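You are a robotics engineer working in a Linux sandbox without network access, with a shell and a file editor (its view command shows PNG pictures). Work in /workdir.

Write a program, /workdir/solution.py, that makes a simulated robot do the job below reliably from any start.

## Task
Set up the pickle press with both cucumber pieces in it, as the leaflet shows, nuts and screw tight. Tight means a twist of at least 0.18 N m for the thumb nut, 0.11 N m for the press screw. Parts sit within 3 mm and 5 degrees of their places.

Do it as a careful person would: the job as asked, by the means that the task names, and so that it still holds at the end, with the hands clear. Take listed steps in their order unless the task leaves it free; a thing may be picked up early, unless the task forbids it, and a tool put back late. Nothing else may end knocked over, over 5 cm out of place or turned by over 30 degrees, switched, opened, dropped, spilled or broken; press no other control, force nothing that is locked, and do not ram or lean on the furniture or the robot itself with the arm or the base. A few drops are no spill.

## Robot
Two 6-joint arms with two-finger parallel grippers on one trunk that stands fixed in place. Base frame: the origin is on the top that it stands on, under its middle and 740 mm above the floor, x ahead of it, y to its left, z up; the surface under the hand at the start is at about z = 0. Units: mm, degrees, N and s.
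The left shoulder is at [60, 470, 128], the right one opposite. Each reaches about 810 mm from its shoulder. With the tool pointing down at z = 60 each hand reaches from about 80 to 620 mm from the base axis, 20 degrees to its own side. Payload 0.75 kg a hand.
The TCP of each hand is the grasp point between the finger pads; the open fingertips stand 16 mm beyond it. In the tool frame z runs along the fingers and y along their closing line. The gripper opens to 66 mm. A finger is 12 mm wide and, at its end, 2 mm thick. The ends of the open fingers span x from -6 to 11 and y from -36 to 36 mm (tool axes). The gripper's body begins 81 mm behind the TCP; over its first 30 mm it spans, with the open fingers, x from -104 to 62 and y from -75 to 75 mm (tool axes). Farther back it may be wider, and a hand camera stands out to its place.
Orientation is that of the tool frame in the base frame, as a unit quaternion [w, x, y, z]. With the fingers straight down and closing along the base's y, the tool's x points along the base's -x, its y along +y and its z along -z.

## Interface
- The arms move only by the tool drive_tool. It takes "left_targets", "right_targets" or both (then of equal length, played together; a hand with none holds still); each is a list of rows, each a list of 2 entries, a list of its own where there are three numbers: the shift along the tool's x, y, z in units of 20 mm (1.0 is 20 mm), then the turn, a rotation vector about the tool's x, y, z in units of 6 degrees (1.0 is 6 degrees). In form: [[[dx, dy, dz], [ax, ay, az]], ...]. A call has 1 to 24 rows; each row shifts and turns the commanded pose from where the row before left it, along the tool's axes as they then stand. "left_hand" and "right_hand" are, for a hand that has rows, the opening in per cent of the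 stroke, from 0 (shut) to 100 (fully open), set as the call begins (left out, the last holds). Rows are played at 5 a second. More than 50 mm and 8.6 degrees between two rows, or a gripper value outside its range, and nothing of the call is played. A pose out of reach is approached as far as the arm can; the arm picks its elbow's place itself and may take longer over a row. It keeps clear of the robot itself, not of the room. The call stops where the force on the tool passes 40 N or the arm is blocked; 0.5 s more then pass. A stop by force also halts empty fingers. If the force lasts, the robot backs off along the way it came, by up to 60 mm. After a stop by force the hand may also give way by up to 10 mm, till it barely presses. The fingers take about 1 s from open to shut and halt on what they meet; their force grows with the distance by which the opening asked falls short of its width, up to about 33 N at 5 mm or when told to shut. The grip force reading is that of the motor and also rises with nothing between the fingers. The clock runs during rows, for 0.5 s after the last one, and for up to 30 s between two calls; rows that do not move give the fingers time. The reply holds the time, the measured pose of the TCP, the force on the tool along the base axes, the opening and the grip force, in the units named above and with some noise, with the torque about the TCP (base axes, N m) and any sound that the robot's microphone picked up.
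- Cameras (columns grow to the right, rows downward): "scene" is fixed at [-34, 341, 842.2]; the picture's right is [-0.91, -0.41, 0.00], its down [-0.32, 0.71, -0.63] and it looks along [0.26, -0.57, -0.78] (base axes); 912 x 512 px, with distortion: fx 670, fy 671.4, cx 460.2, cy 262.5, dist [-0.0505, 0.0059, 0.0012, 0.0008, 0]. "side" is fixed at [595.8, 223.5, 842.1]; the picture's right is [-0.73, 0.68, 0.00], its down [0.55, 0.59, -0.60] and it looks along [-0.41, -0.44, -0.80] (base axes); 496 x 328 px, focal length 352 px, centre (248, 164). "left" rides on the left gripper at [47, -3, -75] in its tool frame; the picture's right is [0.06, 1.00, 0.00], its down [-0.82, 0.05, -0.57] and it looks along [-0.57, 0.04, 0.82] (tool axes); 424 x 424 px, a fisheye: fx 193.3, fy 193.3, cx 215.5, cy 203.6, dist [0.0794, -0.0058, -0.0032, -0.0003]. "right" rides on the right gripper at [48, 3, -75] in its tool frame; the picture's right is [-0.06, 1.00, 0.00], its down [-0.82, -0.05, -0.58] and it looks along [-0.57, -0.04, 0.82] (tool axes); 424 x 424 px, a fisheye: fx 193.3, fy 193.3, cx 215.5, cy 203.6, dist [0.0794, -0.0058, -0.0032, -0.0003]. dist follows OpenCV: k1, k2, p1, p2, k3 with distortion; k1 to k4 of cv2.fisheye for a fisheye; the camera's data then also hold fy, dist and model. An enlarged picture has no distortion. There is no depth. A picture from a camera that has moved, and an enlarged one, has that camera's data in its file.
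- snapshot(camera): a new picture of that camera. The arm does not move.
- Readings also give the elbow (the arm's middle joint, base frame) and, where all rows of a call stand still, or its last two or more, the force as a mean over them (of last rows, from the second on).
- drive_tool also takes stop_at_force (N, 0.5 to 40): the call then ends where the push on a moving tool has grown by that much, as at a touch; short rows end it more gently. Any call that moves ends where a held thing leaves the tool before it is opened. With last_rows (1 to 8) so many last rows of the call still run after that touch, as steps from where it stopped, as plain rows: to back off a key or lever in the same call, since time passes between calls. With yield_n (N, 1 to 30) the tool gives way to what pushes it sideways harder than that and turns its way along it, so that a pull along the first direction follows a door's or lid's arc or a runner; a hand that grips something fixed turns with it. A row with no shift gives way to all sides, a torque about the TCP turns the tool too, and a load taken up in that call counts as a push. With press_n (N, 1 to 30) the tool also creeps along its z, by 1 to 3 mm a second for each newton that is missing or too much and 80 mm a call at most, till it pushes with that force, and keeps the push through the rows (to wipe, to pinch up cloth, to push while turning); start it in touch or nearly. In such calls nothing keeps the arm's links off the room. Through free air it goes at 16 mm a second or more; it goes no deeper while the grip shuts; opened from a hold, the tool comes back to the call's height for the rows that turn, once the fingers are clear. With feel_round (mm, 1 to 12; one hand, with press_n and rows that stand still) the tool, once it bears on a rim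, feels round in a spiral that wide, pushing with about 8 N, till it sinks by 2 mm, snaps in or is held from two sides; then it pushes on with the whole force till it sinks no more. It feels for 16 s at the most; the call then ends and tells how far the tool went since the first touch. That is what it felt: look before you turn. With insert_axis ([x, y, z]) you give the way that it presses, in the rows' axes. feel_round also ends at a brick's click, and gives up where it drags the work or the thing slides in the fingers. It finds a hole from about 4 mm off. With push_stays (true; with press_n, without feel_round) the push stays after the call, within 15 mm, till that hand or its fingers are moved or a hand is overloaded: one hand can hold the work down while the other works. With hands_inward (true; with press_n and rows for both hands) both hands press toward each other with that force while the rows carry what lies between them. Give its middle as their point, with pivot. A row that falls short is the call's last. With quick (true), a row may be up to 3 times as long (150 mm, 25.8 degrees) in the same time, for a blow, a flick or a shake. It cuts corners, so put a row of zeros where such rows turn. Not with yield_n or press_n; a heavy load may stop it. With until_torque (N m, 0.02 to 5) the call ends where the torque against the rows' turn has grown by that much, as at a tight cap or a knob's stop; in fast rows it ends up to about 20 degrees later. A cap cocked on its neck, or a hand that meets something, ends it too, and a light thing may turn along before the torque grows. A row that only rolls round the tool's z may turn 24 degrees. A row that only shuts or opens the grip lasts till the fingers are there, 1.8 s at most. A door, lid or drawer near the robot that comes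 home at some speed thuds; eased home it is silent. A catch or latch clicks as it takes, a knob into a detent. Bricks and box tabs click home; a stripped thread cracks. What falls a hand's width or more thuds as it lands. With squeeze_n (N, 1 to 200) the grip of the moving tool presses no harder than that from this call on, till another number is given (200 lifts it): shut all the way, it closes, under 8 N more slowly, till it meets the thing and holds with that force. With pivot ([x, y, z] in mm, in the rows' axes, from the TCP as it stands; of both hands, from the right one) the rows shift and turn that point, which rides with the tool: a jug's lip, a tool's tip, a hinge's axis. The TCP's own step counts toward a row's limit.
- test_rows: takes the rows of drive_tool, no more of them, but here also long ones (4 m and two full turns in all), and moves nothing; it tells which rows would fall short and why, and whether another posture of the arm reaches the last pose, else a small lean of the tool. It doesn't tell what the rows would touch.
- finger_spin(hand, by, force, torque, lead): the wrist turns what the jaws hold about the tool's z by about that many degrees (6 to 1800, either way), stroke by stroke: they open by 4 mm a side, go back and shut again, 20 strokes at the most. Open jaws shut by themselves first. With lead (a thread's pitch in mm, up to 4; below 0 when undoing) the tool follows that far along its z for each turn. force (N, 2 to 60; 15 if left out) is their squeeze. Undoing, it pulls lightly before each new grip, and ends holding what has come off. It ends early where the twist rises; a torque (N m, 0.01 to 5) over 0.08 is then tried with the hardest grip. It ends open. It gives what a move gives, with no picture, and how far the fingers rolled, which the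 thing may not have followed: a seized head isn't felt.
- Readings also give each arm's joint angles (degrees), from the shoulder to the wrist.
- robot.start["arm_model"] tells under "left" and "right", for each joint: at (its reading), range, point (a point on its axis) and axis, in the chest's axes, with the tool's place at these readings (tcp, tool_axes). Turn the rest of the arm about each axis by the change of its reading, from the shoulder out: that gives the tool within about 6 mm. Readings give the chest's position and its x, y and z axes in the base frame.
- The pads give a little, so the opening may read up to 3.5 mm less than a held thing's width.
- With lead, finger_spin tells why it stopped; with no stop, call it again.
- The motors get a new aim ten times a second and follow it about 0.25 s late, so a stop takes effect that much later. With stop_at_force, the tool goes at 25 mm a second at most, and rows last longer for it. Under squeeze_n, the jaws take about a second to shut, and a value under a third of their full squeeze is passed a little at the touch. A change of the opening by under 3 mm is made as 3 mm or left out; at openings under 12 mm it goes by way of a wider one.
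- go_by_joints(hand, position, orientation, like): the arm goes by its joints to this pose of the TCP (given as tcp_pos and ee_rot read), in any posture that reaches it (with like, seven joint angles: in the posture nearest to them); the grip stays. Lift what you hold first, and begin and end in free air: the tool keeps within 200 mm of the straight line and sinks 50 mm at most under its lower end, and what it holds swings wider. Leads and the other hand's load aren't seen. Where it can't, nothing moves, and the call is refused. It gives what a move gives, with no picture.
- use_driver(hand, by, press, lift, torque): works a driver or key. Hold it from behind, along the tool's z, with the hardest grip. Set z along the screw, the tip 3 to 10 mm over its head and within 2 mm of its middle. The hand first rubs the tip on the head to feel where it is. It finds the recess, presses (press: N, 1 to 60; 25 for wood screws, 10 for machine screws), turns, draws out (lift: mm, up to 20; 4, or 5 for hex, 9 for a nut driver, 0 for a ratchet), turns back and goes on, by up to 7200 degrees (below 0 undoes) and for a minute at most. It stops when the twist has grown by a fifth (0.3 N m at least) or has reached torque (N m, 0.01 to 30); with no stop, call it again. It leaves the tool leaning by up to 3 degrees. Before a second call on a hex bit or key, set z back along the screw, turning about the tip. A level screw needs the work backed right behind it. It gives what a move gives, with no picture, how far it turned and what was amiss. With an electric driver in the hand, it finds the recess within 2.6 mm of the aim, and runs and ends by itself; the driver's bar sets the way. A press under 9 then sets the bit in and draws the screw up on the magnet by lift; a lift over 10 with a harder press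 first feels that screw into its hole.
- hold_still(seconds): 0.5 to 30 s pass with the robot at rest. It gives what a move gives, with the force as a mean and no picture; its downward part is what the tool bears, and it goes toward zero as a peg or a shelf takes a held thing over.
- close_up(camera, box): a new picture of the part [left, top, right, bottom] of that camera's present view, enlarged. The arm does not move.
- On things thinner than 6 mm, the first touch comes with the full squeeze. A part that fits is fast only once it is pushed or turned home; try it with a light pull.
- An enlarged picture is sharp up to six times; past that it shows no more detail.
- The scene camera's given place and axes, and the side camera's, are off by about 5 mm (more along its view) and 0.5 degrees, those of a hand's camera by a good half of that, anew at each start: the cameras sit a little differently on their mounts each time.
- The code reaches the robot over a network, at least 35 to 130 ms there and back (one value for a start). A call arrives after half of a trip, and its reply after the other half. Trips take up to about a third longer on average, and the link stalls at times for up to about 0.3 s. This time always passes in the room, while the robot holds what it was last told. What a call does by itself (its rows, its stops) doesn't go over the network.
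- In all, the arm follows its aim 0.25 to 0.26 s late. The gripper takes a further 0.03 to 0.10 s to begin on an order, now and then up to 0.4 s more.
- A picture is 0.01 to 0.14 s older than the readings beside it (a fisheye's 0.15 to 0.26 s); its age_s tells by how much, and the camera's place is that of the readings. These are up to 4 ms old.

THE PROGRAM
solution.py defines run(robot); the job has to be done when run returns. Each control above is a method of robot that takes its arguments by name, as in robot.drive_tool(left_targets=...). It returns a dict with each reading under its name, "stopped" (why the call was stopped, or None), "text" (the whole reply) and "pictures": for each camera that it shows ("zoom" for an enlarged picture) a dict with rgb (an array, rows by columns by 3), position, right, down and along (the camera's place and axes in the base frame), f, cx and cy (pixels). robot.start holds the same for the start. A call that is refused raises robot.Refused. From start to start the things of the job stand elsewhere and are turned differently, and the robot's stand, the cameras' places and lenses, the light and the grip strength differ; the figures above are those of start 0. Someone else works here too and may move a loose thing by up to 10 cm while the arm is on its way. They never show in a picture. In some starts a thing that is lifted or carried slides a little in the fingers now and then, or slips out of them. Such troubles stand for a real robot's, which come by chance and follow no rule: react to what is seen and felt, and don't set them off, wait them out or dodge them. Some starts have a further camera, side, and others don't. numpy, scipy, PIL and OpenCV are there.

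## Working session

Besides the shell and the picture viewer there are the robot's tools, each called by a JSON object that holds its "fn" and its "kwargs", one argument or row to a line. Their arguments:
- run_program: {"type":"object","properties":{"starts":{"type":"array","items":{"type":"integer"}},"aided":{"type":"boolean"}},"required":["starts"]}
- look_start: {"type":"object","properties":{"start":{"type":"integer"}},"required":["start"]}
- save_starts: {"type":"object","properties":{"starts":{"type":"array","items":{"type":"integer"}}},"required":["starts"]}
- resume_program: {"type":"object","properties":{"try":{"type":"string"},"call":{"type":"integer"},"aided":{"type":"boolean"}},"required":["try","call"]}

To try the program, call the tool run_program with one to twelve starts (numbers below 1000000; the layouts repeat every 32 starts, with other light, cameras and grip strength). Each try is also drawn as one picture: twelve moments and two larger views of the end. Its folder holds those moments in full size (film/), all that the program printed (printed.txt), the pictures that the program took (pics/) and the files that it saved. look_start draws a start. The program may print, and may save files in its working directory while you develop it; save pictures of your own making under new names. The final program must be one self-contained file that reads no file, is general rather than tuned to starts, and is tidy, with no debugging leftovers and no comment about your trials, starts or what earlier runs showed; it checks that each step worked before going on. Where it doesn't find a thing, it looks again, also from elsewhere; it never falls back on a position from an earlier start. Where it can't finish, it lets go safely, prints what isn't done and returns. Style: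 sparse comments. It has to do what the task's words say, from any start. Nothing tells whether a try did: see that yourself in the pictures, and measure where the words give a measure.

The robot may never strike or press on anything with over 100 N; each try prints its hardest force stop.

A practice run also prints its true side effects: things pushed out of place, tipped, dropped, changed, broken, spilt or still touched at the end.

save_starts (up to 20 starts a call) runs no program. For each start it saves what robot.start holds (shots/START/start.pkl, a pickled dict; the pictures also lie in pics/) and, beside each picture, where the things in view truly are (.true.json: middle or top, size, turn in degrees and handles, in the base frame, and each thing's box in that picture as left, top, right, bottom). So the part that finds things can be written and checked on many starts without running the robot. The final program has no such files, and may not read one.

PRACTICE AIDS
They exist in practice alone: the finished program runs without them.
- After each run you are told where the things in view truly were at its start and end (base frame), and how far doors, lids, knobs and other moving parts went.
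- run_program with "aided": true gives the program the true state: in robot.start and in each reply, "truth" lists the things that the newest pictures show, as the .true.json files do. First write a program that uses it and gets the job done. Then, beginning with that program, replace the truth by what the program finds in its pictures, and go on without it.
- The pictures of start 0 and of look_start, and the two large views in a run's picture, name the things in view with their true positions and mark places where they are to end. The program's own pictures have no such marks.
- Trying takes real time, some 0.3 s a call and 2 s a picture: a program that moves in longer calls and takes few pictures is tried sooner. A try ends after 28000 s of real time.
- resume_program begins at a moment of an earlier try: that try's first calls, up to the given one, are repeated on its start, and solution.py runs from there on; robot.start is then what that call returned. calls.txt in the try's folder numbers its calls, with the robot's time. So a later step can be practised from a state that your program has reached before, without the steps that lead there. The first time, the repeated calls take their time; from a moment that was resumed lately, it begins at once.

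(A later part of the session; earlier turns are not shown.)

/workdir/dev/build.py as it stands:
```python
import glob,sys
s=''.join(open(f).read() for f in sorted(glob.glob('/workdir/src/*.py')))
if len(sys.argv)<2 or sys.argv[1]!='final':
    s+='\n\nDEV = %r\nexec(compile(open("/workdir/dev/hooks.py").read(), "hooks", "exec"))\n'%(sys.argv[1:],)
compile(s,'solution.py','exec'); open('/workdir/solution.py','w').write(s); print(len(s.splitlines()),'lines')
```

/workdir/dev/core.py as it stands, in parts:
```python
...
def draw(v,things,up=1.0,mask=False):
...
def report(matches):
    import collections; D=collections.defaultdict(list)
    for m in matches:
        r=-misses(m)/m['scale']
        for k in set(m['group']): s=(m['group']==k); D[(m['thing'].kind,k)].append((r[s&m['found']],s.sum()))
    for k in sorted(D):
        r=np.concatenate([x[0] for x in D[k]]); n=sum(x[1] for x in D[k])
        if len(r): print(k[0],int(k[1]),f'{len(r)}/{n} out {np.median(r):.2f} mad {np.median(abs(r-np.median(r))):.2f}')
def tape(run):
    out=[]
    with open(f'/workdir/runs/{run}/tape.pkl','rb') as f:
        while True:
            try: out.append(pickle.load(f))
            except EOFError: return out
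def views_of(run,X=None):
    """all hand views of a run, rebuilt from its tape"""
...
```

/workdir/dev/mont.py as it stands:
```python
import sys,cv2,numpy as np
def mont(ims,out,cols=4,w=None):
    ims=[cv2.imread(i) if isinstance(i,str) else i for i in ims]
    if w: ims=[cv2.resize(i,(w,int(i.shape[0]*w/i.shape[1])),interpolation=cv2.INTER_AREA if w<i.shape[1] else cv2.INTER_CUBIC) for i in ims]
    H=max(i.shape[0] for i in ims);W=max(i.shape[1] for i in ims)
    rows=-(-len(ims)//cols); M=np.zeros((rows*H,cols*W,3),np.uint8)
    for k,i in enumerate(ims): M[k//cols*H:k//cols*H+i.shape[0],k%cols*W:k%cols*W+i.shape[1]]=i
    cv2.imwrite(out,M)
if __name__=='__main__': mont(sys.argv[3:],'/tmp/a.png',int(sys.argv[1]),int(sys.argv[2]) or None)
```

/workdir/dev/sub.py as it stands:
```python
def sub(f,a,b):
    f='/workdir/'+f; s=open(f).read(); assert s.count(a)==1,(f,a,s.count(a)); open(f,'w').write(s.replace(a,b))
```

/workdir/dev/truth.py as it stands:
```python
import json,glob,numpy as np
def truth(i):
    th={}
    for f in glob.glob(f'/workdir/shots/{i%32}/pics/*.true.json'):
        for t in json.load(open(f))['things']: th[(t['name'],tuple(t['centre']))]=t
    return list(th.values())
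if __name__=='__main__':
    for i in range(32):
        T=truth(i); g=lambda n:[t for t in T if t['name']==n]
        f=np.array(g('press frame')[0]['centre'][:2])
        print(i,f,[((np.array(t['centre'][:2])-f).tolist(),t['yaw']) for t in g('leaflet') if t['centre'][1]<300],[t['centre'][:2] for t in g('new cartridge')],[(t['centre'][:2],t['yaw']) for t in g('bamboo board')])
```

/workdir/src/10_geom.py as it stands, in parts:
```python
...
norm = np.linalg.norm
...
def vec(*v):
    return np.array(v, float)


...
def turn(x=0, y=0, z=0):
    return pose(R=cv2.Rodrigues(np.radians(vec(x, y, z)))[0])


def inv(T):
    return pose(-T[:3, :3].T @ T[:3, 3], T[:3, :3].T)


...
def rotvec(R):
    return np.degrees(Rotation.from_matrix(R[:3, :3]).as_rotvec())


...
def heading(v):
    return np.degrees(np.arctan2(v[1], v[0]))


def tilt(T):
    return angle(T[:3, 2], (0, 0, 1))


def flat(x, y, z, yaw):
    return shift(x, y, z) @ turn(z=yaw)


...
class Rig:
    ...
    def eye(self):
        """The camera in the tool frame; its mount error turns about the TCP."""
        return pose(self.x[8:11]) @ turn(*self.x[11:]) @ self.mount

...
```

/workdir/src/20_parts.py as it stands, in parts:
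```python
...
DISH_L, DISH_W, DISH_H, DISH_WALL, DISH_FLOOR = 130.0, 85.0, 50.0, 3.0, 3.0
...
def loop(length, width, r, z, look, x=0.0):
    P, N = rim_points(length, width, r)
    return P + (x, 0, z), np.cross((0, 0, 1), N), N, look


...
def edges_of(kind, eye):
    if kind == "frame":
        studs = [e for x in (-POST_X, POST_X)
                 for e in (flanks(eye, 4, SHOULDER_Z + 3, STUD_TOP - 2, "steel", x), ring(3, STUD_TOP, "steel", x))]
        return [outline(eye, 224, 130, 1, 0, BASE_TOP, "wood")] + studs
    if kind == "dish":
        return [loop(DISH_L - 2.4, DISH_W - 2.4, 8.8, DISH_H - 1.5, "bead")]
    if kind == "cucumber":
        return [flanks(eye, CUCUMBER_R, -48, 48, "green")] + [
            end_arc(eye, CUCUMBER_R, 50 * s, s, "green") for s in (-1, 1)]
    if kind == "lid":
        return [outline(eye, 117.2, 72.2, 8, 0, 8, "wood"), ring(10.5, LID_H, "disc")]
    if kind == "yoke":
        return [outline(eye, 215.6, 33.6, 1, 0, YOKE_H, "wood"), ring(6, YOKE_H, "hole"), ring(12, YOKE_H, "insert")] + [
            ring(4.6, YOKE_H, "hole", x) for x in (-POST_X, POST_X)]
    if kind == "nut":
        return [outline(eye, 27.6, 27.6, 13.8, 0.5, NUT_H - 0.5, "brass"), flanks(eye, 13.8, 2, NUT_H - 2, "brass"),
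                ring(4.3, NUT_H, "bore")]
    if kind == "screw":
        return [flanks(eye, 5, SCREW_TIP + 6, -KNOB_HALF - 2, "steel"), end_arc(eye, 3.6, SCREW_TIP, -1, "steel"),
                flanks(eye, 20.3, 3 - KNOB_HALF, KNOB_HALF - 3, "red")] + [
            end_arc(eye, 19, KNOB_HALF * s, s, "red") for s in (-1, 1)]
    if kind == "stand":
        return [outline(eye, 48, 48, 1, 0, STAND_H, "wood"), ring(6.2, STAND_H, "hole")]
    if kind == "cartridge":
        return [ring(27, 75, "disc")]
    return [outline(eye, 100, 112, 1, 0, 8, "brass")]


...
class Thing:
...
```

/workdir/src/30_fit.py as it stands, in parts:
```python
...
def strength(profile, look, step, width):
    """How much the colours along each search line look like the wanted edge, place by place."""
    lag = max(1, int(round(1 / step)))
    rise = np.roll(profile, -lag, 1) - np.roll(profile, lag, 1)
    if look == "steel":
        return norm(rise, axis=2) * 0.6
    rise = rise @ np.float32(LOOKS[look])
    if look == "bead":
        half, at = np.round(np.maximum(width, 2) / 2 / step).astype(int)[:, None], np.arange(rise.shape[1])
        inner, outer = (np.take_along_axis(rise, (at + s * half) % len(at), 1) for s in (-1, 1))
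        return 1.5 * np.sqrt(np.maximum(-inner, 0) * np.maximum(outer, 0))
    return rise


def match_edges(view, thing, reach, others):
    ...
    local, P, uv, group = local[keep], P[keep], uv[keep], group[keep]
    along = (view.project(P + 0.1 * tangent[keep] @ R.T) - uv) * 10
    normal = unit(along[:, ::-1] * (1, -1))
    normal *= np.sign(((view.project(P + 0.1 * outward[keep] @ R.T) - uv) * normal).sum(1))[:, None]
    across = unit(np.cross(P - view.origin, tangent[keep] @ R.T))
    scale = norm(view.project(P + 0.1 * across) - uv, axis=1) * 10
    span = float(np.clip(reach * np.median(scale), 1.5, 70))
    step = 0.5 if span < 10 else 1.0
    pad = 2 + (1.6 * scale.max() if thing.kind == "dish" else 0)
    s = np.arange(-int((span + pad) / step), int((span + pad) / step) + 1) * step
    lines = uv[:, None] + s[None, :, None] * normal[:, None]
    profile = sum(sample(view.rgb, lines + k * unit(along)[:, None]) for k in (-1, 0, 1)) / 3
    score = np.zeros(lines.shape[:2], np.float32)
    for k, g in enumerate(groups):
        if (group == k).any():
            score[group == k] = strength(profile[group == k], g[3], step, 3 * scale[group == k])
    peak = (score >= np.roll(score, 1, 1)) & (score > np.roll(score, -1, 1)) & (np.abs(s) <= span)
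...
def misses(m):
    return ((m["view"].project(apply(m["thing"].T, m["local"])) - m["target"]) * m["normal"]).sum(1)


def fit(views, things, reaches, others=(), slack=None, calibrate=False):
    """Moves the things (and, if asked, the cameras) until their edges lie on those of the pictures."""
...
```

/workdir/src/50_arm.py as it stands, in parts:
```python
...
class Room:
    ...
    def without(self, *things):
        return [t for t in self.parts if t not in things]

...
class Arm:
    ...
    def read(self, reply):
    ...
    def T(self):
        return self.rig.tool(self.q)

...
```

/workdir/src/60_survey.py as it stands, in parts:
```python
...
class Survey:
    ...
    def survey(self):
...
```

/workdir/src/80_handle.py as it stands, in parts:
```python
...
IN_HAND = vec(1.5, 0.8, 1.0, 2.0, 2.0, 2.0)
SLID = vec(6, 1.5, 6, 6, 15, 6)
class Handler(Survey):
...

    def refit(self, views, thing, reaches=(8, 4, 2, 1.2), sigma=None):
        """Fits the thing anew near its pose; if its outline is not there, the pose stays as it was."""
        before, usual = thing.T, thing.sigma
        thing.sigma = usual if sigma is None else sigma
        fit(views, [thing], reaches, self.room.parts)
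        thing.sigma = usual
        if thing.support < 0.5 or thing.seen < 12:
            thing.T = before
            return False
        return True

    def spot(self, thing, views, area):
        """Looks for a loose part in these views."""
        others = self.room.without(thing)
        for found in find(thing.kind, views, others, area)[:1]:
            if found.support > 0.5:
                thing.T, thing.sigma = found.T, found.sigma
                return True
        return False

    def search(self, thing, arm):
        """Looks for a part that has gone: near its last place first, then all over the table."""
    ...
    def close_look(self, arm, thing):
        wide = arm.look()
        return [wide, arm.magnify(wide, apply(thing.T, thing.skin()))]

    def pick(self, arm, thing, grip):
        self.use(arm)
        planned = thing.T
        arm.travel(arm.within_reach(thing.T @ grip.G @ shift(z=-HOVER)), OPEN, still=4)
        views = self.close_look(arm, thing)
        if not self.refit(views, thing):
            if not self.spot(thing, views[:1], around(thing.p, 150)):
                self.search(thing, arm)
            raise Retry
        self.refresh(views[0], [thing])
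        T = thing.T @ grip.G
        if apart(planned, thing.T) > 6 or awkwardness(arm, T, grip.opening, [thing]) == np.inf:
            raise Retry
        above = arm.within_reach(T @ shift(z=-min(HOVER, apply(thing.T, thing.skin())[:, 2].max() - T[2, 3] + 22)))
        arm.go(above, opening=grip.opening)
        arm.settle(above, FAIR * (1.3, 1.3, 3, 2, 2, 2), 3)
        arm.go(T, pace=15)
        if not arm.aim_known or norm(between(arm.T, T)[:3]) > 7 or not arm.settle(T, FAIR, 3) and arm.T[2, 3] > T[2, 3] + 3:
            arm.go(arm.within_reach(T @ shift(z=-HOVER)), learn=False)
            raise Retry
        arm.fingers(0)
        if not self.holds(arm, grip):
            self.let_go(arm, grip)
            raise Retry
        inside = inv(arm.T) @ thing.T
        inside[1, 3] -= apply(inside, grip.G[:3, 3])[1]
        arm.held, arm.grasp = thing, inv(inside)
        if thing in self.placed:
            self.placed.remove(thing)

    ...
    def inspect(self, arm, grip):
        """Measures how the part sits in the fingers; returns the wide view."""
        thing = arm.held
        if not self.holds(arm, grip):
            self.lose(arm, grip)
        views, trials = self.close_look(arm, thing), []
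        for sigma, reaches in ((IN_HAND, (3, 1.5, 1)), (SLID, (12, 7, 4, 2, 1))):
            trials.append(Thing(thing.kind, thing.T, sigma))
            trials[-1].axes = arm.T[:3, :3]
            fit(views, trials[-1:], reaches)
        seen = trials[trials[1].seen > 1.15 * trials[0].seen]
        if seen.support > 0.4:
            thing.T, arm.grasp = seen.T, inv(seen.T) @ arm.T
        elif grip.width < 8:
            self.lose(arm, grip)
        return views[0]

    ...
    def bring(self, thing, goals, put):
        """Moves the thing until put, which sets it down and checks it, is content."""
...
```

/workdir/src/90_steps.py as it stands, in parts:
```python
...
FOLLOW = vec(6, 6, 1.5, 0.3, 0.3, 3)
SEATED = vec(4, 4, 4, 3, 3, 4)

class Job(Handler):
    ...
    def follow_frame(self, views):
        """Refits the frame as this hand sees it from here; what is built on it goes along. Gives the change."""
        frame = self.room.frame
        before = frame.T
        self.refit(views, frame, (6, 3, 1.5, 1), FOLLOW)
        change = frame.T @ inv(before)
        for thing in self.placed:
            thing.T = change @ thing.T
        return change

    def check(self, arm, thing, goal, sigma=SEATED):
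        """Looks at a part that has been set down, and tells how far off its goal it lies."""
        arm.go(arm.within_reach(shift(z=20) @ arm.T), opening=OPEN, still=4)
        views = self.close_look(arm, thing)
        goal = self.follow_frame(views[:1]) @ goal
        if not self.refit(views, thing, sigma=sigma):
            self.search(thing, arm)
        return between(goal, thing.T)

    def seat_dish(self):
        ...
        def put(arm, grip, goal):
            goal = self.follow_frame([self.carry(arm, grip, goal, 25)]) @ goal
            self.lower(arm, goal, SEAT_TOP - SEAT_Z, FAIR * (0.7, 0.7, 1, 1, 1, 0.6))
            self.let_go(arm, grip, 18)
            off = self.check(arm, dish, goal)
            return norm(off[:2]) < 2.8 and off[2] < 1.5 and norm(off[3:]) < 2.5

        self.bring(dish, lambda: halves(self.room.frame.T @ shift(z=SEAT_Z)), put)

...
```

{"fn": "run_program", "kwargs": {
  "starts": [32,35],
  "aided": true
}}

```text
start 32: the program ran to its end; ended at 273 s after 166 calls; force stops 0; side effects: none; picture: runs/013_start32/film.png
truly, at the start (base frame, mm): enamel dish middle [412.0, 57.0, 25.0], turned 92.0 degrees; cucumber piece middle [198.0, -188.0, 15.0], turned -81.0 degrees; cucumber piece middle [219.0, -11.0, 21.0], turned -105.0 degrees; drop lid middle [370.0, -448.0, 15.0], turned 161.0 degrees; yoke bar middle [269.0, -195.0, 8.0], turned -83.0 degrees; thumb nut middle [164.0, -303.0, 8.0], turned -12.0 degrees; thumb nut middle [147.0, -366.0, 8.0], turned 79.0 degrees; press screw middle [388.0, -335.0, 21.0], turned -5.0 degrees; lock knob middle [355.0, 420.0, 159.0], turned -90.0 degrees; filter housing middle [355.0, 420.0, 87.0], turned 90.0 degrees; stained cartridge middle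 [355.0, 420.0, 70.0], turned 90.0 degrees; leaflet middle [614.0, 450.0, 133.0], turned -90.0 degrees; screw stand middle [300.0, -348.0, 11.0], turned -90.0 degrees; steel tray middle [335.0, 610.0, 14.0], turned -90.0 degrees; new cartridge middle [335.0, 250.0, 38.0], turned 90.0 degrees; press frame middle [395.0, -170.0, 62.0], turned -90.0 degrees
truly, at the end (base frame, mm): enamel dish middle [394.0, -169.0, 47.0], turned 90.0 degrees; cucumber piece middle [198.0, -188.0, 15.0], turned -81.0 degrees; cucumber piece middle [416.0, -170.0, 41.0], turned -91.0 degrees; drop lid middle [370.0, -448.0, 15.0], turned 161.0 degrees; yoke bar middle [269.0, -195.0, 8.0], turned -83.0 degrees; thumb nut middle [164.0, -303.0, 8.0], turned -12.0 degrees; thumb nut middle [147.0, -366.0, 8.0], turned 79.0 degrees; press screw middle [388.0, -335.0, 21.0], turned -5.0 degrees; new cartridge middle [335.0, 250.0, 38.0], turned 90.0 degrees; screw stand middle [300.0, -348.0, 11.0], turned -90.0 degrees; bamboo board middle [189.0, -3.0, 5.0], turned -105.0 degrees; lock knob middle [355.0, 420.0, 159.0], turned -90.0 degrees; filter housing middle [355.0, 420.0, 87.0], turned 90.0 degrees; press frame middle [395.0, -170.0, 62.0], turned -90.0 degrees; stained cartridge middle [355.0, 420.0, 70.0], turned 90.0 degrees; leaflet middle [582.0, -160.0, 133.0], turned -92.0 degrees

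start 35: the program ran to its end; ended at 241 s after 133 calls; force stops 0; side effects: none; picture: runs/013_start35/film.png
truly, at the start (base frame, mm): enamel dish middle [447.0, 219.0, 25.0], turned 10.0 degrees; cucumber piece middle [245.0, 263.0, 15.0], turned -2.0 degrees; cucumber piece middle [350.0, 110.0, 15.0], turned 171.0 degrees; drop lid middle [298.0, -360.0, 15.0], turned 17.0 degrees; yoke bar middle [235.0, -72.0, 8.0], turned -89.0 degrees; thumb nut middle [133.0, -34.0, 8.0], turned 127.0 degrees; thumb nut middle [104.0, -342.0, 8.0], turned 60.0 degrees; press screw middle [128.0, -222.0, 21.0], turned 118.0 degrees; bamboo board middle [225.0, 145.0, 5.0], turned -90.0 degrees; press frame middle [345.0, -70.0, 62.0], turned -90.0 degrees; screw stand middle [250.0, -248.0, 11.0], turned -90.0 degrees; leaflet middle [552.0, -112.0, 133.0], turned -90.0 degrees; new cartridge middle [285.0, 350.0, 38.0], turned 90.0 degrees
truly, at the end (base frame, mm): enamel dish middle [344.0, -69.0, 47.0], turned -90.0 degrees; cucumber piece middle [362.0, -67.0, 41.0], turned -89.0 degrees; cucumber piece middle [350.0, 110.0, 15.0], turned 171.0 degrees; drop lid middle [298.0, -360.0, 15.0], turned 17.0 degrees; yoke bar middle [235.0, -72.0, 8.0], turned -89.0 degrees; thumb nut middle [133.0, -34.0, 8.0], turned 127.0 degrees; thumb nut middle [104.0, -342.0, 8.0], turned 60.0 degrees; press screw middle [128.0, -222.0, 21.0], turned 118.0 degrees; lock knob middle [305.0, 520.0, 159.0], turned -90.0 degrees; sealing collar middle [305.0, 520.0, 116.0], turned -90.0 degrees; filter housing middle [305.0, 520.0, 87.0], turned 90.0 degrees; press frame middle [345.0, -70.0, 62.0], turned -90.0 degrees; stained cartridge middle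 [305.0, 520.0, 70.0], turned 90.0 degrees; new cartridge middle [285.0, 350.0, 38.0], turned 90.0 degrees; leaflet middle [552.0, -112.0, 133.0], turned -90.0 degrees; screw stand middle [250.0, -248.0, 11.0], turned -90.0 degrees
```

```bash
cd /workdir && tail -n +15 runs/013_start32/log.txt | cut -c1-190; tail -n 25 runs/013_start35/log.txt | cut -c1-190
```

```text
[ 104.9] == checkpoint survey call 49
[ 104.9] PLAN dish [411.05  56.46   0.25] right final=True cost 5.0 lean 16 G [-3.31 41.   42.98] goal [ 393.64 -170.68   21.84]
[ 111.3]   refit #52 True dish [411.12  56.37   0.64] h92.1 t0.4 s1.00/165 TRUE [412.0, 57.0, 25.0] 92.0
[ 115.5]   settle [-0.13  1.45  1.48] -> [ 0.08 -0.47  0.87  0.33 -0.06  0.03] 2 True
[ 120.8]   settle [1.25 3.01 2.74] -> [-0.08 -1.18  0.93  0.02  0.18 -0.18] 3 False
[ 122.2]   picked #60 w 2.5 off [ 1.08  0.12 -1.26 -0.11 -0.02  0.22]
[ 129.5]   inspect #64 w 2.5 off [ 0.89  0.07 -2.08  0.34  0.26 -0.7 ] dish [ 393.24 -173.19   46.83] h90.1 t0.8 s1.00/165 TRUE [394.0, -172.0, 71.0] 90.0
[ 129.5]   refit #64 True frame [ 393.62 -170.68    0.02] h89.6 t0.2 s0.81/34 TRUE [395.0, -170.0, 62.0] -90.0
[ 132.7]   dip [-0.56 -0.04 -1.04] F [-7.3 -5.4  0.1]
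[ 134.1]   lower #67 [ 1.22  0.75  0.98 -0.04 -0.36  0.25] F [ 4.8  3.4 -0.6]
[ 138.7]   refit #72 True frame [ 393.45 -170.84    0.35] h89.5 t0.2 s0.75/104 TRUE [395.0, -170.0, 62.0] -90.0
[ 138.7]   refit #72 True dish [ 393.79 -171.66   25.26] h89.3 t1.4 s0.91/165 TRUE [396.0, -169.0, 47.0] 90.0
[ 138.7]   check #72 [ 0.26 -0.83  2.91 -1.26 -0.75 -0.16]
[ 138.7] PLAN dish [ 393.79 -171.66   25.26] right final=True cost 0.9 lean 1 G [-0. 41. 42.] goal [ 393.53 -170.83   22.35]
[ 142.4]   refit #75 True dish [ 394.51 -170.09   24.68] h89.9 t1.5 s0.80/134 TRUE [396.0, -169.0, 47.0] 90.0
[ 147.2]   settle [1.01 0.68 1.08] -> [-0.57 -0.65  0.21  0.07  0.18 -0.  ] 1 True
[ 148.6]   picked #79 w 2.5 off [ 1.19  0.02 -0.16 -0.03  0.1  -0.06]
[ 151.9]   inspect #83 w 2.5 off [ 0.41  0.96  1.11 -0.54 -0.75 -0.49] dish [ 392.63 -170.33   44.6 ] h89.7 t1.1 s0.80/134 TRUE [395.0, -170.0, 68.0] 90.0
[ 151.9]   refit #83 True frame [ 393.56 -169.7     0.17] h89.6 t0.2 s0.98/41 TRUE [395.0, -170.0, 62.0] -90.0
[ 156.3]   settle [ 0.18 -0.98 -0.77] -> [ 0.36  0.03  0.29 -0.33 -0.24 -0.1 ] 2 True
[ 157.7]   dip [0.29 0.8  0.  ] F [-6.4 -3.9  0. ]
[ 159.2]   lower #88 [ 0.41  0.28  1.1  -0.13 -0.12  0.21] F [3.4 3.3 0.6]
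[ 163.9]   refit #93 True frame [ 393.64 -170.44    0.18] h89.5 t0.2 s0.93/141 TRUE [395.0, -170.0, 62.0] -90.0
[ 163.9]   refit #93 True dish [ 394.86 -170.36   24.05] h89.7 t1.2 s0.80/141 TRUE [396.0, -169.0, 47.0] 90.0
[ 163.9]   check #93 [ 1.15  0.14  1.87 -1.31 -0.41  0.21]
[ 163.9] PLAN dish [ 394.86 -170.36   24.05] right final=True cost 0.9 lean 1 G [-0. 41. 42.] goal [ 393.71 -170.5    22.18]
[ 167.1]   refit #96 True dish [ 394.66 -170.03   23.93] h89.9 t1.2 s0.79/135 TRUE [396.0, -169.0, 47.0] 90.0
[ 174.2]   settle [ 1.12  1.16 -0.02] -> [-1.12 -0.82 -0.19 -0.02  0.46  0.06] 3 False
[ 175.7]   picked #102 w 2.5 off [ 0.72  0.34  0.43 -0.46 -0.01 -0.26]
[ 178.9]   inspect #106 w 2.5 off [-0.19  0.96  0.95 -0.53 -0.58 -0.52] dish [ 391.56 -171.29   44.69] h89.8 t0.7 s0.79/135 TRUE [394.0, -171.0, 69.0] 90.0
[ 178.9]   refit #106 True frame [ 393.9  -169.83    0.22] h89.5 t0.2 s0.94/44 TRUE [395.0, -170.0, 62.0] -90.0
[ 184.7]   settle [ 1.38  0.47 -1.81] -> [-0.56 -0.45  0.95 -0.06 -0.37  0.25] 3 True
[ 186.1]   dip [-0.27 -0.64 -4.43] F [-7.8 -8.4  4.7]
[ 186.1]   lower #111 [ 0.27  0.64  5.43 -0.18  0.73 -0.32] F [-7.8 -8.4  4.7]
[ 190.6]   refit #116 True frame [ 393.83 -170.15    0.01] h89.5 t0.3 s0.87/152 TRUE [395.0, -170.0, 62.0] -90.0
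[ 190.6]   refit #116 True dish [ 392.81 -169.74   22.94] h89.7 t0.5 s0.97/174 TRUE [395.0, -169.0, 47.0] 89.0
[ 190.6]   check #116 [-1.11  0.48  0.92 -0.1   0.23  0.17]
[ 191.9] == checkpoint seat_dish call 117
[ 191.9] PLAN cucumber [218.44 -10.51  20.27] right final=True cost 8.1 lean 0 G [-9.  0. -0.] goal [ 409.99 -169.87   44.8 ]
[ 199.9]   refit #120 True cucumber [218.65  -9.76  20.75] h74.2 t90.8 s0.91/161 TRUE [219.0, -11.0, 21.0] -105.0
[ 204.1]   settle [-1.41  0.55 -0.4 ] -> [-0.34 -0.19 -0.    0.19  0.06 -0.2 ] 2 True
[ 207.2]   picked #125 w 27.7 off [-0.61  0.01 -1.62 -0.09 -0.21  0.03]
[ 213.8]   inspect #129 w 27.7 off [-0.37  0.39 -0.85 -0.09 -2.11 -0.32] cucumber [ 408.2  -171.63  105.43] h91.0 t88.4 s0.91/161 TRUE [409.0, -171.0, 107.0] -89.0
[ 213.8]   refit #129 True frame [ 393.66 -169.74    0.11] h89.5 t0.3 s1.00/48 TRUE [395.0, -170.0, 62.0] -90.0
[ 216.9]   settle [1.04 0.39 0.73] -> [ 0.49 -0.41  0.61 -0.06 -0.03 -0.08] 1 True
[ 218.3]   dip [-0.12 -0.98  0.29] F [-4.7 -4.5 -1.2]
[ 221.0]   lower #133 [ 0.8   0.27 -0.53 -0.05  0.02 -0.27] F [ 1.2 -0.7  1. ]
[ 225.6]   refit #138 True frame [ 393.56 -169.58    0.79] h89.5 t0.4 s0.82/65 TRUE [395.0, -170.0, 62.0] -90.0
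[ 225.6]   refit #138 False cucumber [ 410.62 -169.17   44.37] h89.4 t90.0 s0.05/8 TRUE [416.0, -170.0, 41.0] -91.0
[ 229.9]   spot #140 False cucumber [ 410.62 -169.17   44.37] h89.4 t90.0 s0.05/8 TRUE [416.0, -170.0, 41.0] -91.0
[ 234.2]   spot #142 False cucumber [ 410.62 -169.17   44.37] h89.4 t90.0 s0.05/8 TRUE [416.0, -170.0, 41.0] -91.0
[ 240.8]   spot #145 False cucumber [ 410.62 -169.17   44.37] h89.4 t90.0 s0.05/8 TRUE [416.0, -170.0, 41.0] -91.0
[ 255.5]   spot #155 False cucumber [ 410.62 -169.17   44.37] h89.4 t90.0 s0.05/8 TRUE [416.0, -170.0, 41.0] -91.0
[ 272.9]   spot #166 False cucumber [ 410.62 -169.17   44.37] h89.4 t90.0 s0.05/8 TRUE [416.0, -170.0, 41.0] -91.0
[ 272.9] !! check Failed the cucumber was not found 1227
[ 272.9] Traceback (most recent call last):
  File "trial", line 10, in run
  File "solution.py", line 1409, in load_cucumbers
    self.bring(cucumber, goals, put)
    ~~~~~~~~~~^^^^^^^^^^^^^^^^^^^^^^
  File "solution.py", line 1343, in bring
    elif put(move.arm, move.grip, move.goal):
         ~~~^^^^^^^^^^^^^^^^^^^^^^^^^^^^^^^^
  File "solution.py", line 1405, in put
    self.check(arm, cucumber, goal, vec(8, 8, 3, 4, 4, 8))
    ~~~~~~~~~~^^^^^^^^^^^^^^^^^^^^^^^^^^^^^^^^^^^^^^^^^^^^
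  File "hooks", line 39, in g
  File "solution.py", line 1377, in check
    self.search(thing, arm)
    ~~~~~~~~~~~^^^^^^^^^^^^
  File "solution.py", line 1227, in search
    raise Failed(f"the {thing.kind} was not found")
<run_path>.Failed: the cucumber was not found

[ 272.9] wall 328
[ 196.7]   spot #108 False cucumber [360.52 -69.72  42.19] h-90.3 t90.8 s0.09/15 TRUE [362.0, -67.0, 41.0] -89.0
[ 204.6]   spot #111 False cucumber [360.52 -69.72  42.19] h-90.3 t90.8 s0.09/15 TRUE [362.0, -67.0, 41.0] -89.0
[ 223.1]   spot #122 False cucumber [360.52 -69.72  42.19] h-90.3 t90.8 s0.09/15 TRUE [362.0, -67.0, 41.0] -89.0
[ 240.4]   spot #133 False cucumber [360.52 -69.72  42.19] h-90.3 t90.8 s0.09/15 TRUE [362.0, -67.0, 41.0] -89.0
[ 240.4] !! check Failed the cucumber was not found 1227
[ 240.4] Traceback (most recent call last):
  File "trial", line 10, in run
  File "solution.py", line 1409, in load_cucumbers
    self.bring(cucumber, goals, put)
    ~~~~~~~~~~^^^^^^^^^^^^^^^^^^^^^^
  File "solution.py", line 1343, in bring
    elif put(move.arm, move.grip, move.goal):
         ~~~^^^^^^^^^^^^^^^^^^^^^^^^^^^^^^^^
  File "solution.py", line 1405, in put
    self.check(arm, cucumber, goal, vec(8, 8, 3, 4, 4, 8))
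    ~~~~~~~~~~^^^^^^^^^^^^^^^^^^^^^^^^^^^^^^^^^^^^^^^^^^^^
  File "hooks", line 39, in g
  File "solution.py", line 1377, in check
    self.search(thing, arm)
    ~~~~~~~~~~~^^^^^^^^^^^^
  File "solution.py", line 1227, in search
    raise Failed(f"the {thing.kind} was not found")
<run_path>.Failed: the cucumber was not found

[ 240.4] wall 295
```

```bash
cd /workdir && cat > dev/show.py <<'E'
import sys; sys.path.insert(0,'/workdir/dev')
from core import *
arms,V=views_of(sys.argv[1]); N=list(map(int,sys.argv[3:]))
ims=[draw(v,[]) for n in N for v in V if v.n==n]
mont(ims,'/tmp/a.png',min(len(ims),int(sys.argv[2])),{1:900,2:620,3:480}.get(int(sys.argv[2]),400))
E
python3 dev/show.py 013_start32 3 63 71 72 92 137 138
```

```text
(no output)
```

View /tmp/a.png

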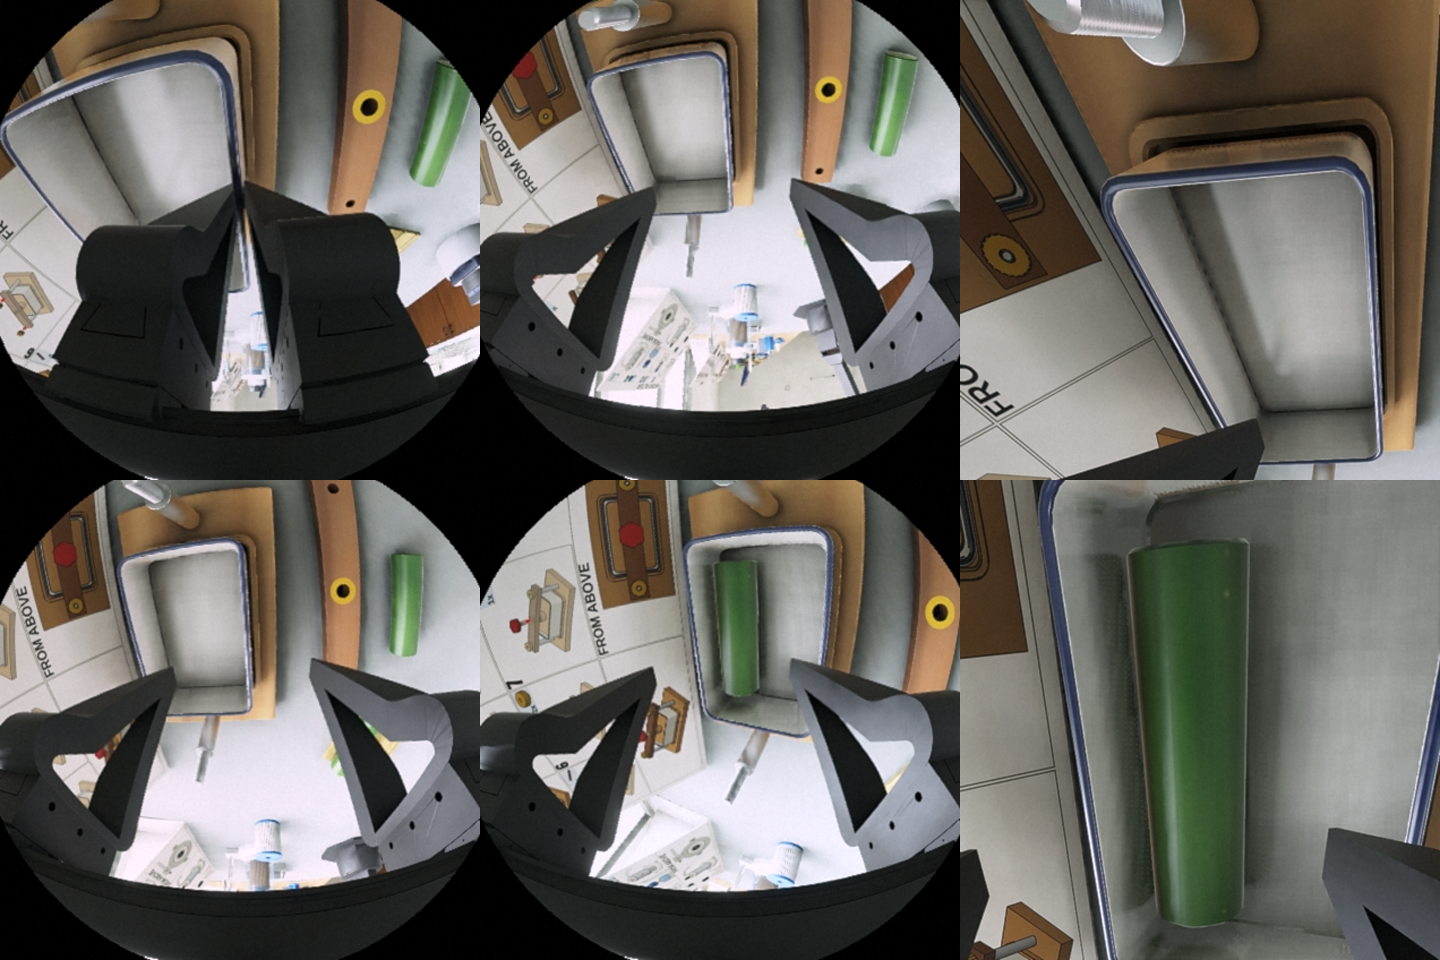

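```bash
cd /workdir && cat > /tmp/t5.py <<'E'
import sys; sys.path.insert(0,'/workdir/dev')
from core import *
arms,V=views_of('013_start32'); g=lambda *N:[v for v in V if v.n in N]
cu=Thing('cucumber',flat(410.6,-169.2,44.4,89.4)@turn(y=90),vec(8,8,3,4,4,8))
for r in (8,4,2,1.2):
    m=fit(g(137,138),[cu],(r,)); print(cu.p,cu.T[:3,2],cu.support)
d=Thing('dish',flat(394,-170,22,89.6),vec(4,4,4,3,3,4))
m=fit(g(71,72),[d],(8,4,2,1.2)); print(d.p,rotvec(d.T),d.support,d.spread)
ims=[draw(g(138)[0],[cu]),draw(g(72)[0],[d])]
for x in m:
    if x['view'].zoom:
        for u in x['target'][x['found']]: cv2.circle(ims[1],(int(u[0]),int(u[1])),2,(0,255,0),-1)
mont(ims,'/tmp/a.png',2,760)
E
python3 /tmp/t5.py
```

```text
[ 413.38 -170.75   41.94] [ 0.08  0.99 -0.07] 0.10227272727272728
[ 415.05 -170.19   41.71] [ 0.04  1.   -0.07] 0.07222222222222222
[ 415.5  -170.14   41.54] [ 0.03  1.   -0.08] 0.07777777777777778
[ 415.7 -170.2   41.7] [ 0.02  1.   -0.07] 0.08333333333333333
[ 393.75 -171.66   25.25] [-1.38  0.61 89.31] 0.9060773480662984 [0.53 0.33 0.38 0.28 0.59 0.16]
```

View /tmp/a.png

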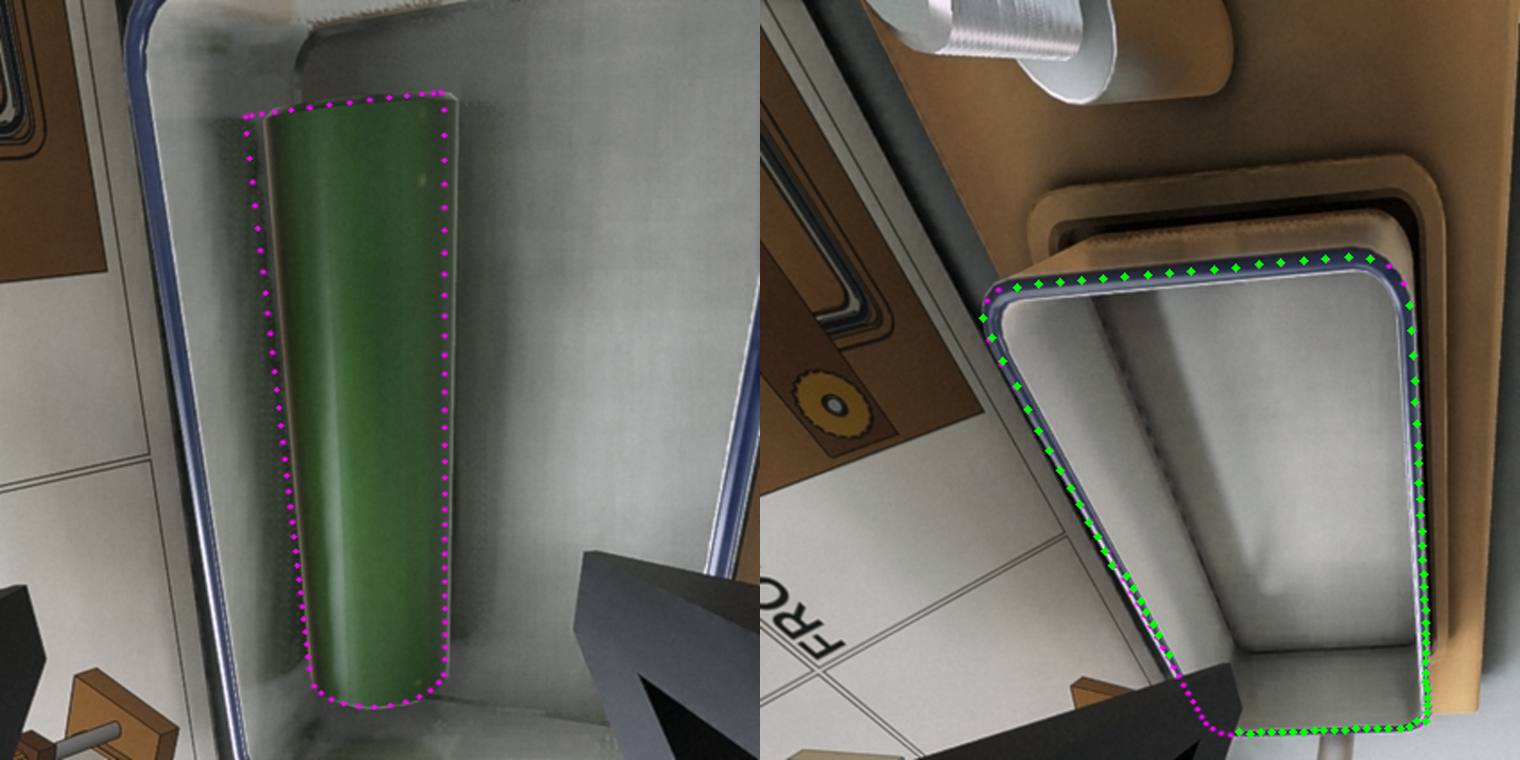

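```bash
cd /workdir && cat > /tmp/t5.py <<'E'
import sys,re; sys.path.insert(0,'/workdir/dev')
import core
from core import *
S=[]
for run in ('011_start32','011_start35','013_start32','013_start35'):
    arms,V=views_of(run); k=0
    for l in open(f'runs/{run}/log.txt'):
        m=re.search(r'refit #(\d+) True dish \[(.*?)\] h(\S+)',l)
        if m:
            n=int(m[1]); p=np.array(m[2].split(),float); k+=1
            if k in (1,4,5,8,9) or run[2]=='3': S.append((run,n,[v for v in V if v.n in(n-1,n)],p,float(m[3])))
    del V
e0=core.edges_of
for L,W,r,z in ((127.6,82.6,8.8,48.5),(128,83,9,50),(129,84,9.5,49),(130,85,10,49),(129,84,9.5,50)):
    core.edges_of=lambda k,e:[loop(L,W,r,z,'bead')]
    out=[]
    for run,n,vs,p,h in S:
        z0=22*(p[2]>10); d=Thing('dish',flat(p[0],p[1],z0,h),vec(4,4,4,3,3,4)); m=fit(vs,[d],(5,2,1.2))
        out.append((d.p[2]-z0,tilt(d.T),d.support,np.median(abs(misses(m[-1])/m[-1]['scale']))))
    out=np.array(out); print(L,W,r,z,'\n z',out[:,0].round(1),'\n t',out[:,1].round(1),out[:,2:].mean(0).round(3))
E
python3 /tmp/t5.py
```

```text
127.6 82.6 8.8 48.5 
 z [0.1 0.4 1.3 0.9 0.6 1.2 0.8 0.6 0.6 0.5 0.7 3.2 0.7 0.6 0.8 0.9 2.2 1.3] 
 t [0.7 0.7 1.  0.5 0.8 0.3 0.6 0.9 0.6 0.6 0.8 1.3 0.3 0.7 0.4 0.2 0.3 0.1] [0.93 0.15]
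128 83 9 50 
 z [-1.8 -1.6 -0.6 -1.1 -1.4 -0.7 -1.1 -1.4 -1.5 -1.4 -1.1  1.3 -1.2 -1.2 -1.1 -1.   0.3 -0.8] 
 t [0.7 1.  0.8 0.4 0.7 0.4 0.7 1.  0.7 0.7 0.8 1.3 0.4 0.4 0.5 0.3 0.4 0.3] [0.93 0.15]
129 84 9.5 49 
 z [-1.9 -2.  -0.9 -1.4 -1.6 -0.6 -1.4 -1.5 -1.7 -1.5 -1.1  0.9 -1.4 -0.5 -1.3 -1.2  0.4 -1.3] 
 t [0.9 1.2 0.6 0.3 0.7 0.5 0.9 1.2 1.1 1.  1.  1.  0.5 0.7 0.7 0.4 0.6 0.6] [0.94 0.14]
130 85 10 49 
 z [-2.9 -2.2 -2.  -2.7 -2.7 -1.4 -2.7 -2.7 -3.  -2.6 -2.1  0.8 -2.6 -1.9 -2.4 -2.6 -0.5 -2.9] 
 t [1.1 0.5 0.3 0.6 1.  0.7 1.1 1.3 1.5 1.1 1.2 2.  0.7 0.3 0.9 0.5 0.7 0.9] [0.93 0.14]
129 84 9.5 50 
 z [-2.8 -3.  -1.8 -2.3 -2.6 -1.6 -2.4 -2.5 -2.7 -2.4 -2.1 -0.1 -2.4 -1.4 -2.3 -2.2 -0.6 -2.3] 
 t [0.9 1.4 0.6 0.3 0.8 0.5 0.9 1.3 1.1 1.  1.  1.  0.5 0.8 0.7 0.4 0.5 0.6] [0.94 0.14]
```

```bash
cd /workdir && python3 - <<'E'
import sys; sys.path.insert(0,'/workdir/dev')
from sub import sub
sub('src/20_parts.py','8.8, DISH_H - 1.5, "bead")','8.8, DISH_H - 0.8, "bead")')
sub('src/30_fit.py','''    lag = max(1, int(round(1 / step)))
    rise = np.roll(profile, -lag, 1) - np.roll(profile, lag, 1)
''','''    lag = int(round((1 if look in ("steel", "bead", "dark", "hole") else 1.5) / step))
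    rise = np.roll(profile, -lag, 1) - np.roll(profile, lag, 1)
    rise /= np.clip(profile.mean((1, 2), keepdims=True) / 120, 0.5, 1)
''')
sub('src/30_fit.py','pad = 2 + (','pad = 3 + (')
E
cat >> dev/core.py <<'E'
class Replay:
    """hands back a run's replies in order"""
    class Refused(Exception): pass
    def __init__(s,run):
        s.T=tape(run); s.n=0; s.start=s.dec(s.T[0][2])
    def dec(s,r): return dict(r,pictures={c:dict(p,rgb=cv2.imdecode(p['rgb'],1)) for c,p in r['pictures'].items()})
    def __getattr__(s,name):
        def call(**k):
            s.n+=1
            while name!='drive_tool' and s.T[s.n][0]=='drive_tool': s.n+=1
            if name=='drive_tool' and s.T[s.n][0]!=name: s.n-=1; return s.last
            assert s.T[s.n][0]==name,(s.n,name,s.T[s.n][0]); r=s.dec(s.T[s.n][2])
            if name=='drive_tool': s.last=r
            return r
        return call
def pt(t): return f"{t.kind} {t.p} h{heading(t.T[:3,2 if t.kind in('cucumber','screw') else 0]):.1f} t{tilt(t.T):.1f} s{t.support:.2f}/{t.seen}"
E
cat > /tmp/t5.py <<'E'
import sys; sys.path.insert(0,'/workdir/dev')
from core import *
arms,V=views_of('013_start32'); g=lambda *N:[v for v in V if v.n in N]
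cu=Thing('cucumber',flat(410.6,-169.2,44.4,89.4)@turn(y=90),vec(8,8,3,4,4,8))
m=fit(g(137,138),[cu],(8,4,2,1.2)); print(pt(cu)); report(m)
del V
job=Job(Replay('013_start32')); job.survey()
for a in job.arms: print(a.rig.x)
for t in job.room.parts: print(pt(t))
E
python3 /tmp/t5.py; head -14 runs/013_start32/log.txt
```

```text
cucumber [ 414.98 -169.6    38.61] h89.2 t90.2 s0.76/134
cucumber 0 95/128 out -0.23 mad 0.25
cucumber 1 18/24 out 0.12 mad 0.19
cucumber 2 21/24 out 0.03 mad 0.30
[-0.24  0.04  0.24  0.13  0.32 -3.65  0.01  0.18  1.05  1.2  -4.57  0.47 -0.11 -0.1 ]
[-1.2   0.1   0.13  2.37 -1.09  1.99  0.09  0.03  0.69 -0.05 -2.87 -0.18  0.24  0.06]
frame [ 393.41 -170.46   -0.07] h89.7 t0.2 s0.87/3245
cucumber [ 195.96 -186.97   14.43] h99.0 t89.3 s0.85/795
cucumber [218.4  -10.53  20.43] h74.1 t89.7 s0.89/772
board [188.62  -1.22  -0.41] h74.6 t0.1 s1.00/329
screw [ 365.21 -333.45   21.17] h165.9 t91.6 s0.59/138
yoke [ 266.53 -195.39   -0.14] h96.5 t0.1 s0.94/2618
lid [ 367.15 -448.64   -0.35] h160.8 t0.2 s0.77/764
stand [ 297.4  -348.29    0.03] h-0.1 t0.0 s0.94/606
nut [ 161.22 -302.95    0.12] h-3.5 t0.0 s0.81/141
nut [ 144.35 -365.35    0.02] h13.7 t0.0 s0.74/136
dish [410.81  56.56  -0.02] h91.9 t0.2 s0.86/992
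cartridge [335.72 250.78  -0.07] h1.1 t0.0 s0.86/80
[  85.6] right [-0.25  0.07  0.23  0.12  0.32 -3.65  0.02  0.16  1.01  1.22 -4.61  0.48 -0.09 -0.1 ]
[  85.6] left [-1.18  0.16  0.09  2.36 -1.09  2.    0.01  0.07  0.76 -0.03 -2.89 -0.17  0.24  0.06]
[  85.6] frame [ 393.57 -170.68   -0.16] h89.7 t0.2 s0.90/3344 TRUE [395.0, -170.0, 62.0] -90.0 0.0
[  85.6] cucumber [218.44 -10.51  20.27] h74.2 t90.0 s0.89/764 TRUE [219.0, -11.0, 21.0] -105.0 0.72
[  85.6] cucumber [ 196.21 -187.12   14.75] h98.8 t89.0 s0.83/779 TRUE [198.0, -188.0, 15.0] -81.0 0.83
[  85.6] board [188.63  -1.34  -0.41] h74.6 t0.1 s0.99/327 0.84
[  85.6] screw [ 365.77 -334.23   21.21] h171.4 t90.1 s0.72/167 TRUE [388.0, -335.0, 21.0] -5.0 0.87
[  85.6] yoke [ 266.64 -195.55   -0.29] h96.5 t0.1 s0.94/2623 TRUE [269.0, -195.0, 8.0] -83.0 0.87
[  85.6] lid [ 367.18 -448.85   -0.31] h160.8 t0.2 s0.78/774 TRUE [370.0, -448.0, 15.0] 161.0 0.92
[  85.6] stand [ 297.47 -348.45   -0.01] h-0.0 t0.0 s0.94/603 TRUE [300.0, -348.0, 11.0] -90.0 0.84
[  85.6] nut [ 161.2  -303.13    0.09] h-8.2 t0.0 s0.82/140 TRUE [164.0, -303.0, 8.0] -12.0 0.89
[  85.6] nut [ 144.35 -365.64    0.08] h11.0 t0.0 s0.75/137 TRUE [147.0, -366.0, 8.0] 79.0 0.92
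[  85.6] dish [411.05  56.46   0.25] h91.9 t0.2 s0.86/992 TRUE [412.0, 57.0, 25.0] 92.0 0.61
[  85.6] cartridge [335.69 250.73  -0.11] h3.9 t0.0 s0.89/82 TRUE [335.0, 250.0, 38.0] 90.0 0.7
```

```bash
cd /workdir && python3 - <<'E'
import sys; sys.path.insert(0,'/workdir/dev')
from sub import sub
s=open('/workdir/src/80_handle.py').read()
a=s.index('    def refit('); b=s.index('    def spot(')
s=s[:a]+'''    def refit(self, views, thing, guesses=None, axes=np.eye(3)):
        """Fits the thing anew from guesses (pose, spread, reach); a later one has to do clearly better to count."""
        best, others = None, self.room.without(thing)
        for T, sigma, reach in guesses or [(thing.T, thing.sigma, 8)]:
            trial = Thing(thing.kind, T, sigma)
            trial.axes = axes
            fit(views, [trial], np.geomspace(reach, 1.1, 2 + int(np.log2(reach))), others)
            if best is None or trial.seen > 1.15 * best.seen:
                best = trial
        thing.support, thing.seen = best.support, best.seen
        if best.support < 0.45 or best.seen < 12:
            return False
        thing.T = best.T
        return True

'''+s[b:]
a=s.index('        views, trials = self.close_look(arm, thing), []'); b=s.index('        elif grip.width < 8:')
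s=s[:a]+'''        views = self.close_look(arm, thing)
        if self.refit(views, thing, [(thing.T, IN_HAND, 3), (thing.T, SLID, 12)], arm.T[:3, :3]):
            arm.grasp = inv(thing.T) @ arm.T
'''+s[b:]
open('/workdir/src/80_handle.py','w').write(s)
sub('src/90_steps.py','self.refit(views, frame, (6, 3, 1.5, 1), FOLLOW)','self.refit(views, frame, [(frame.T, FOLLOW, 6)])')
sub('src/90_steps.py','SEATED = vec(4, 4, 4, 3, 3, 4)','SEATED, ASKEW = vec(3, 3, 0.5, 0.3, 0.3, 3), vec(6, 6, 6, 5, 5, 6)')
sub('src/90_steps.py','if not self.refit(views, thing, sigma=sigma):','if not self.refit(views, thing, [(goal, sigma, 8), (thing.T, ASKEW, 12)]):')
sub('src/90_steps.py','off[2] < 1.5 and norm(off[3:]) < 2.5\n\n        self.bring(dish','off[2] < 3 and norm(off[3:]) < 2.5\n\n        self.bring(dish')
E
python3 dev/build.py fit_yoke
```

```text
1437 lines
```

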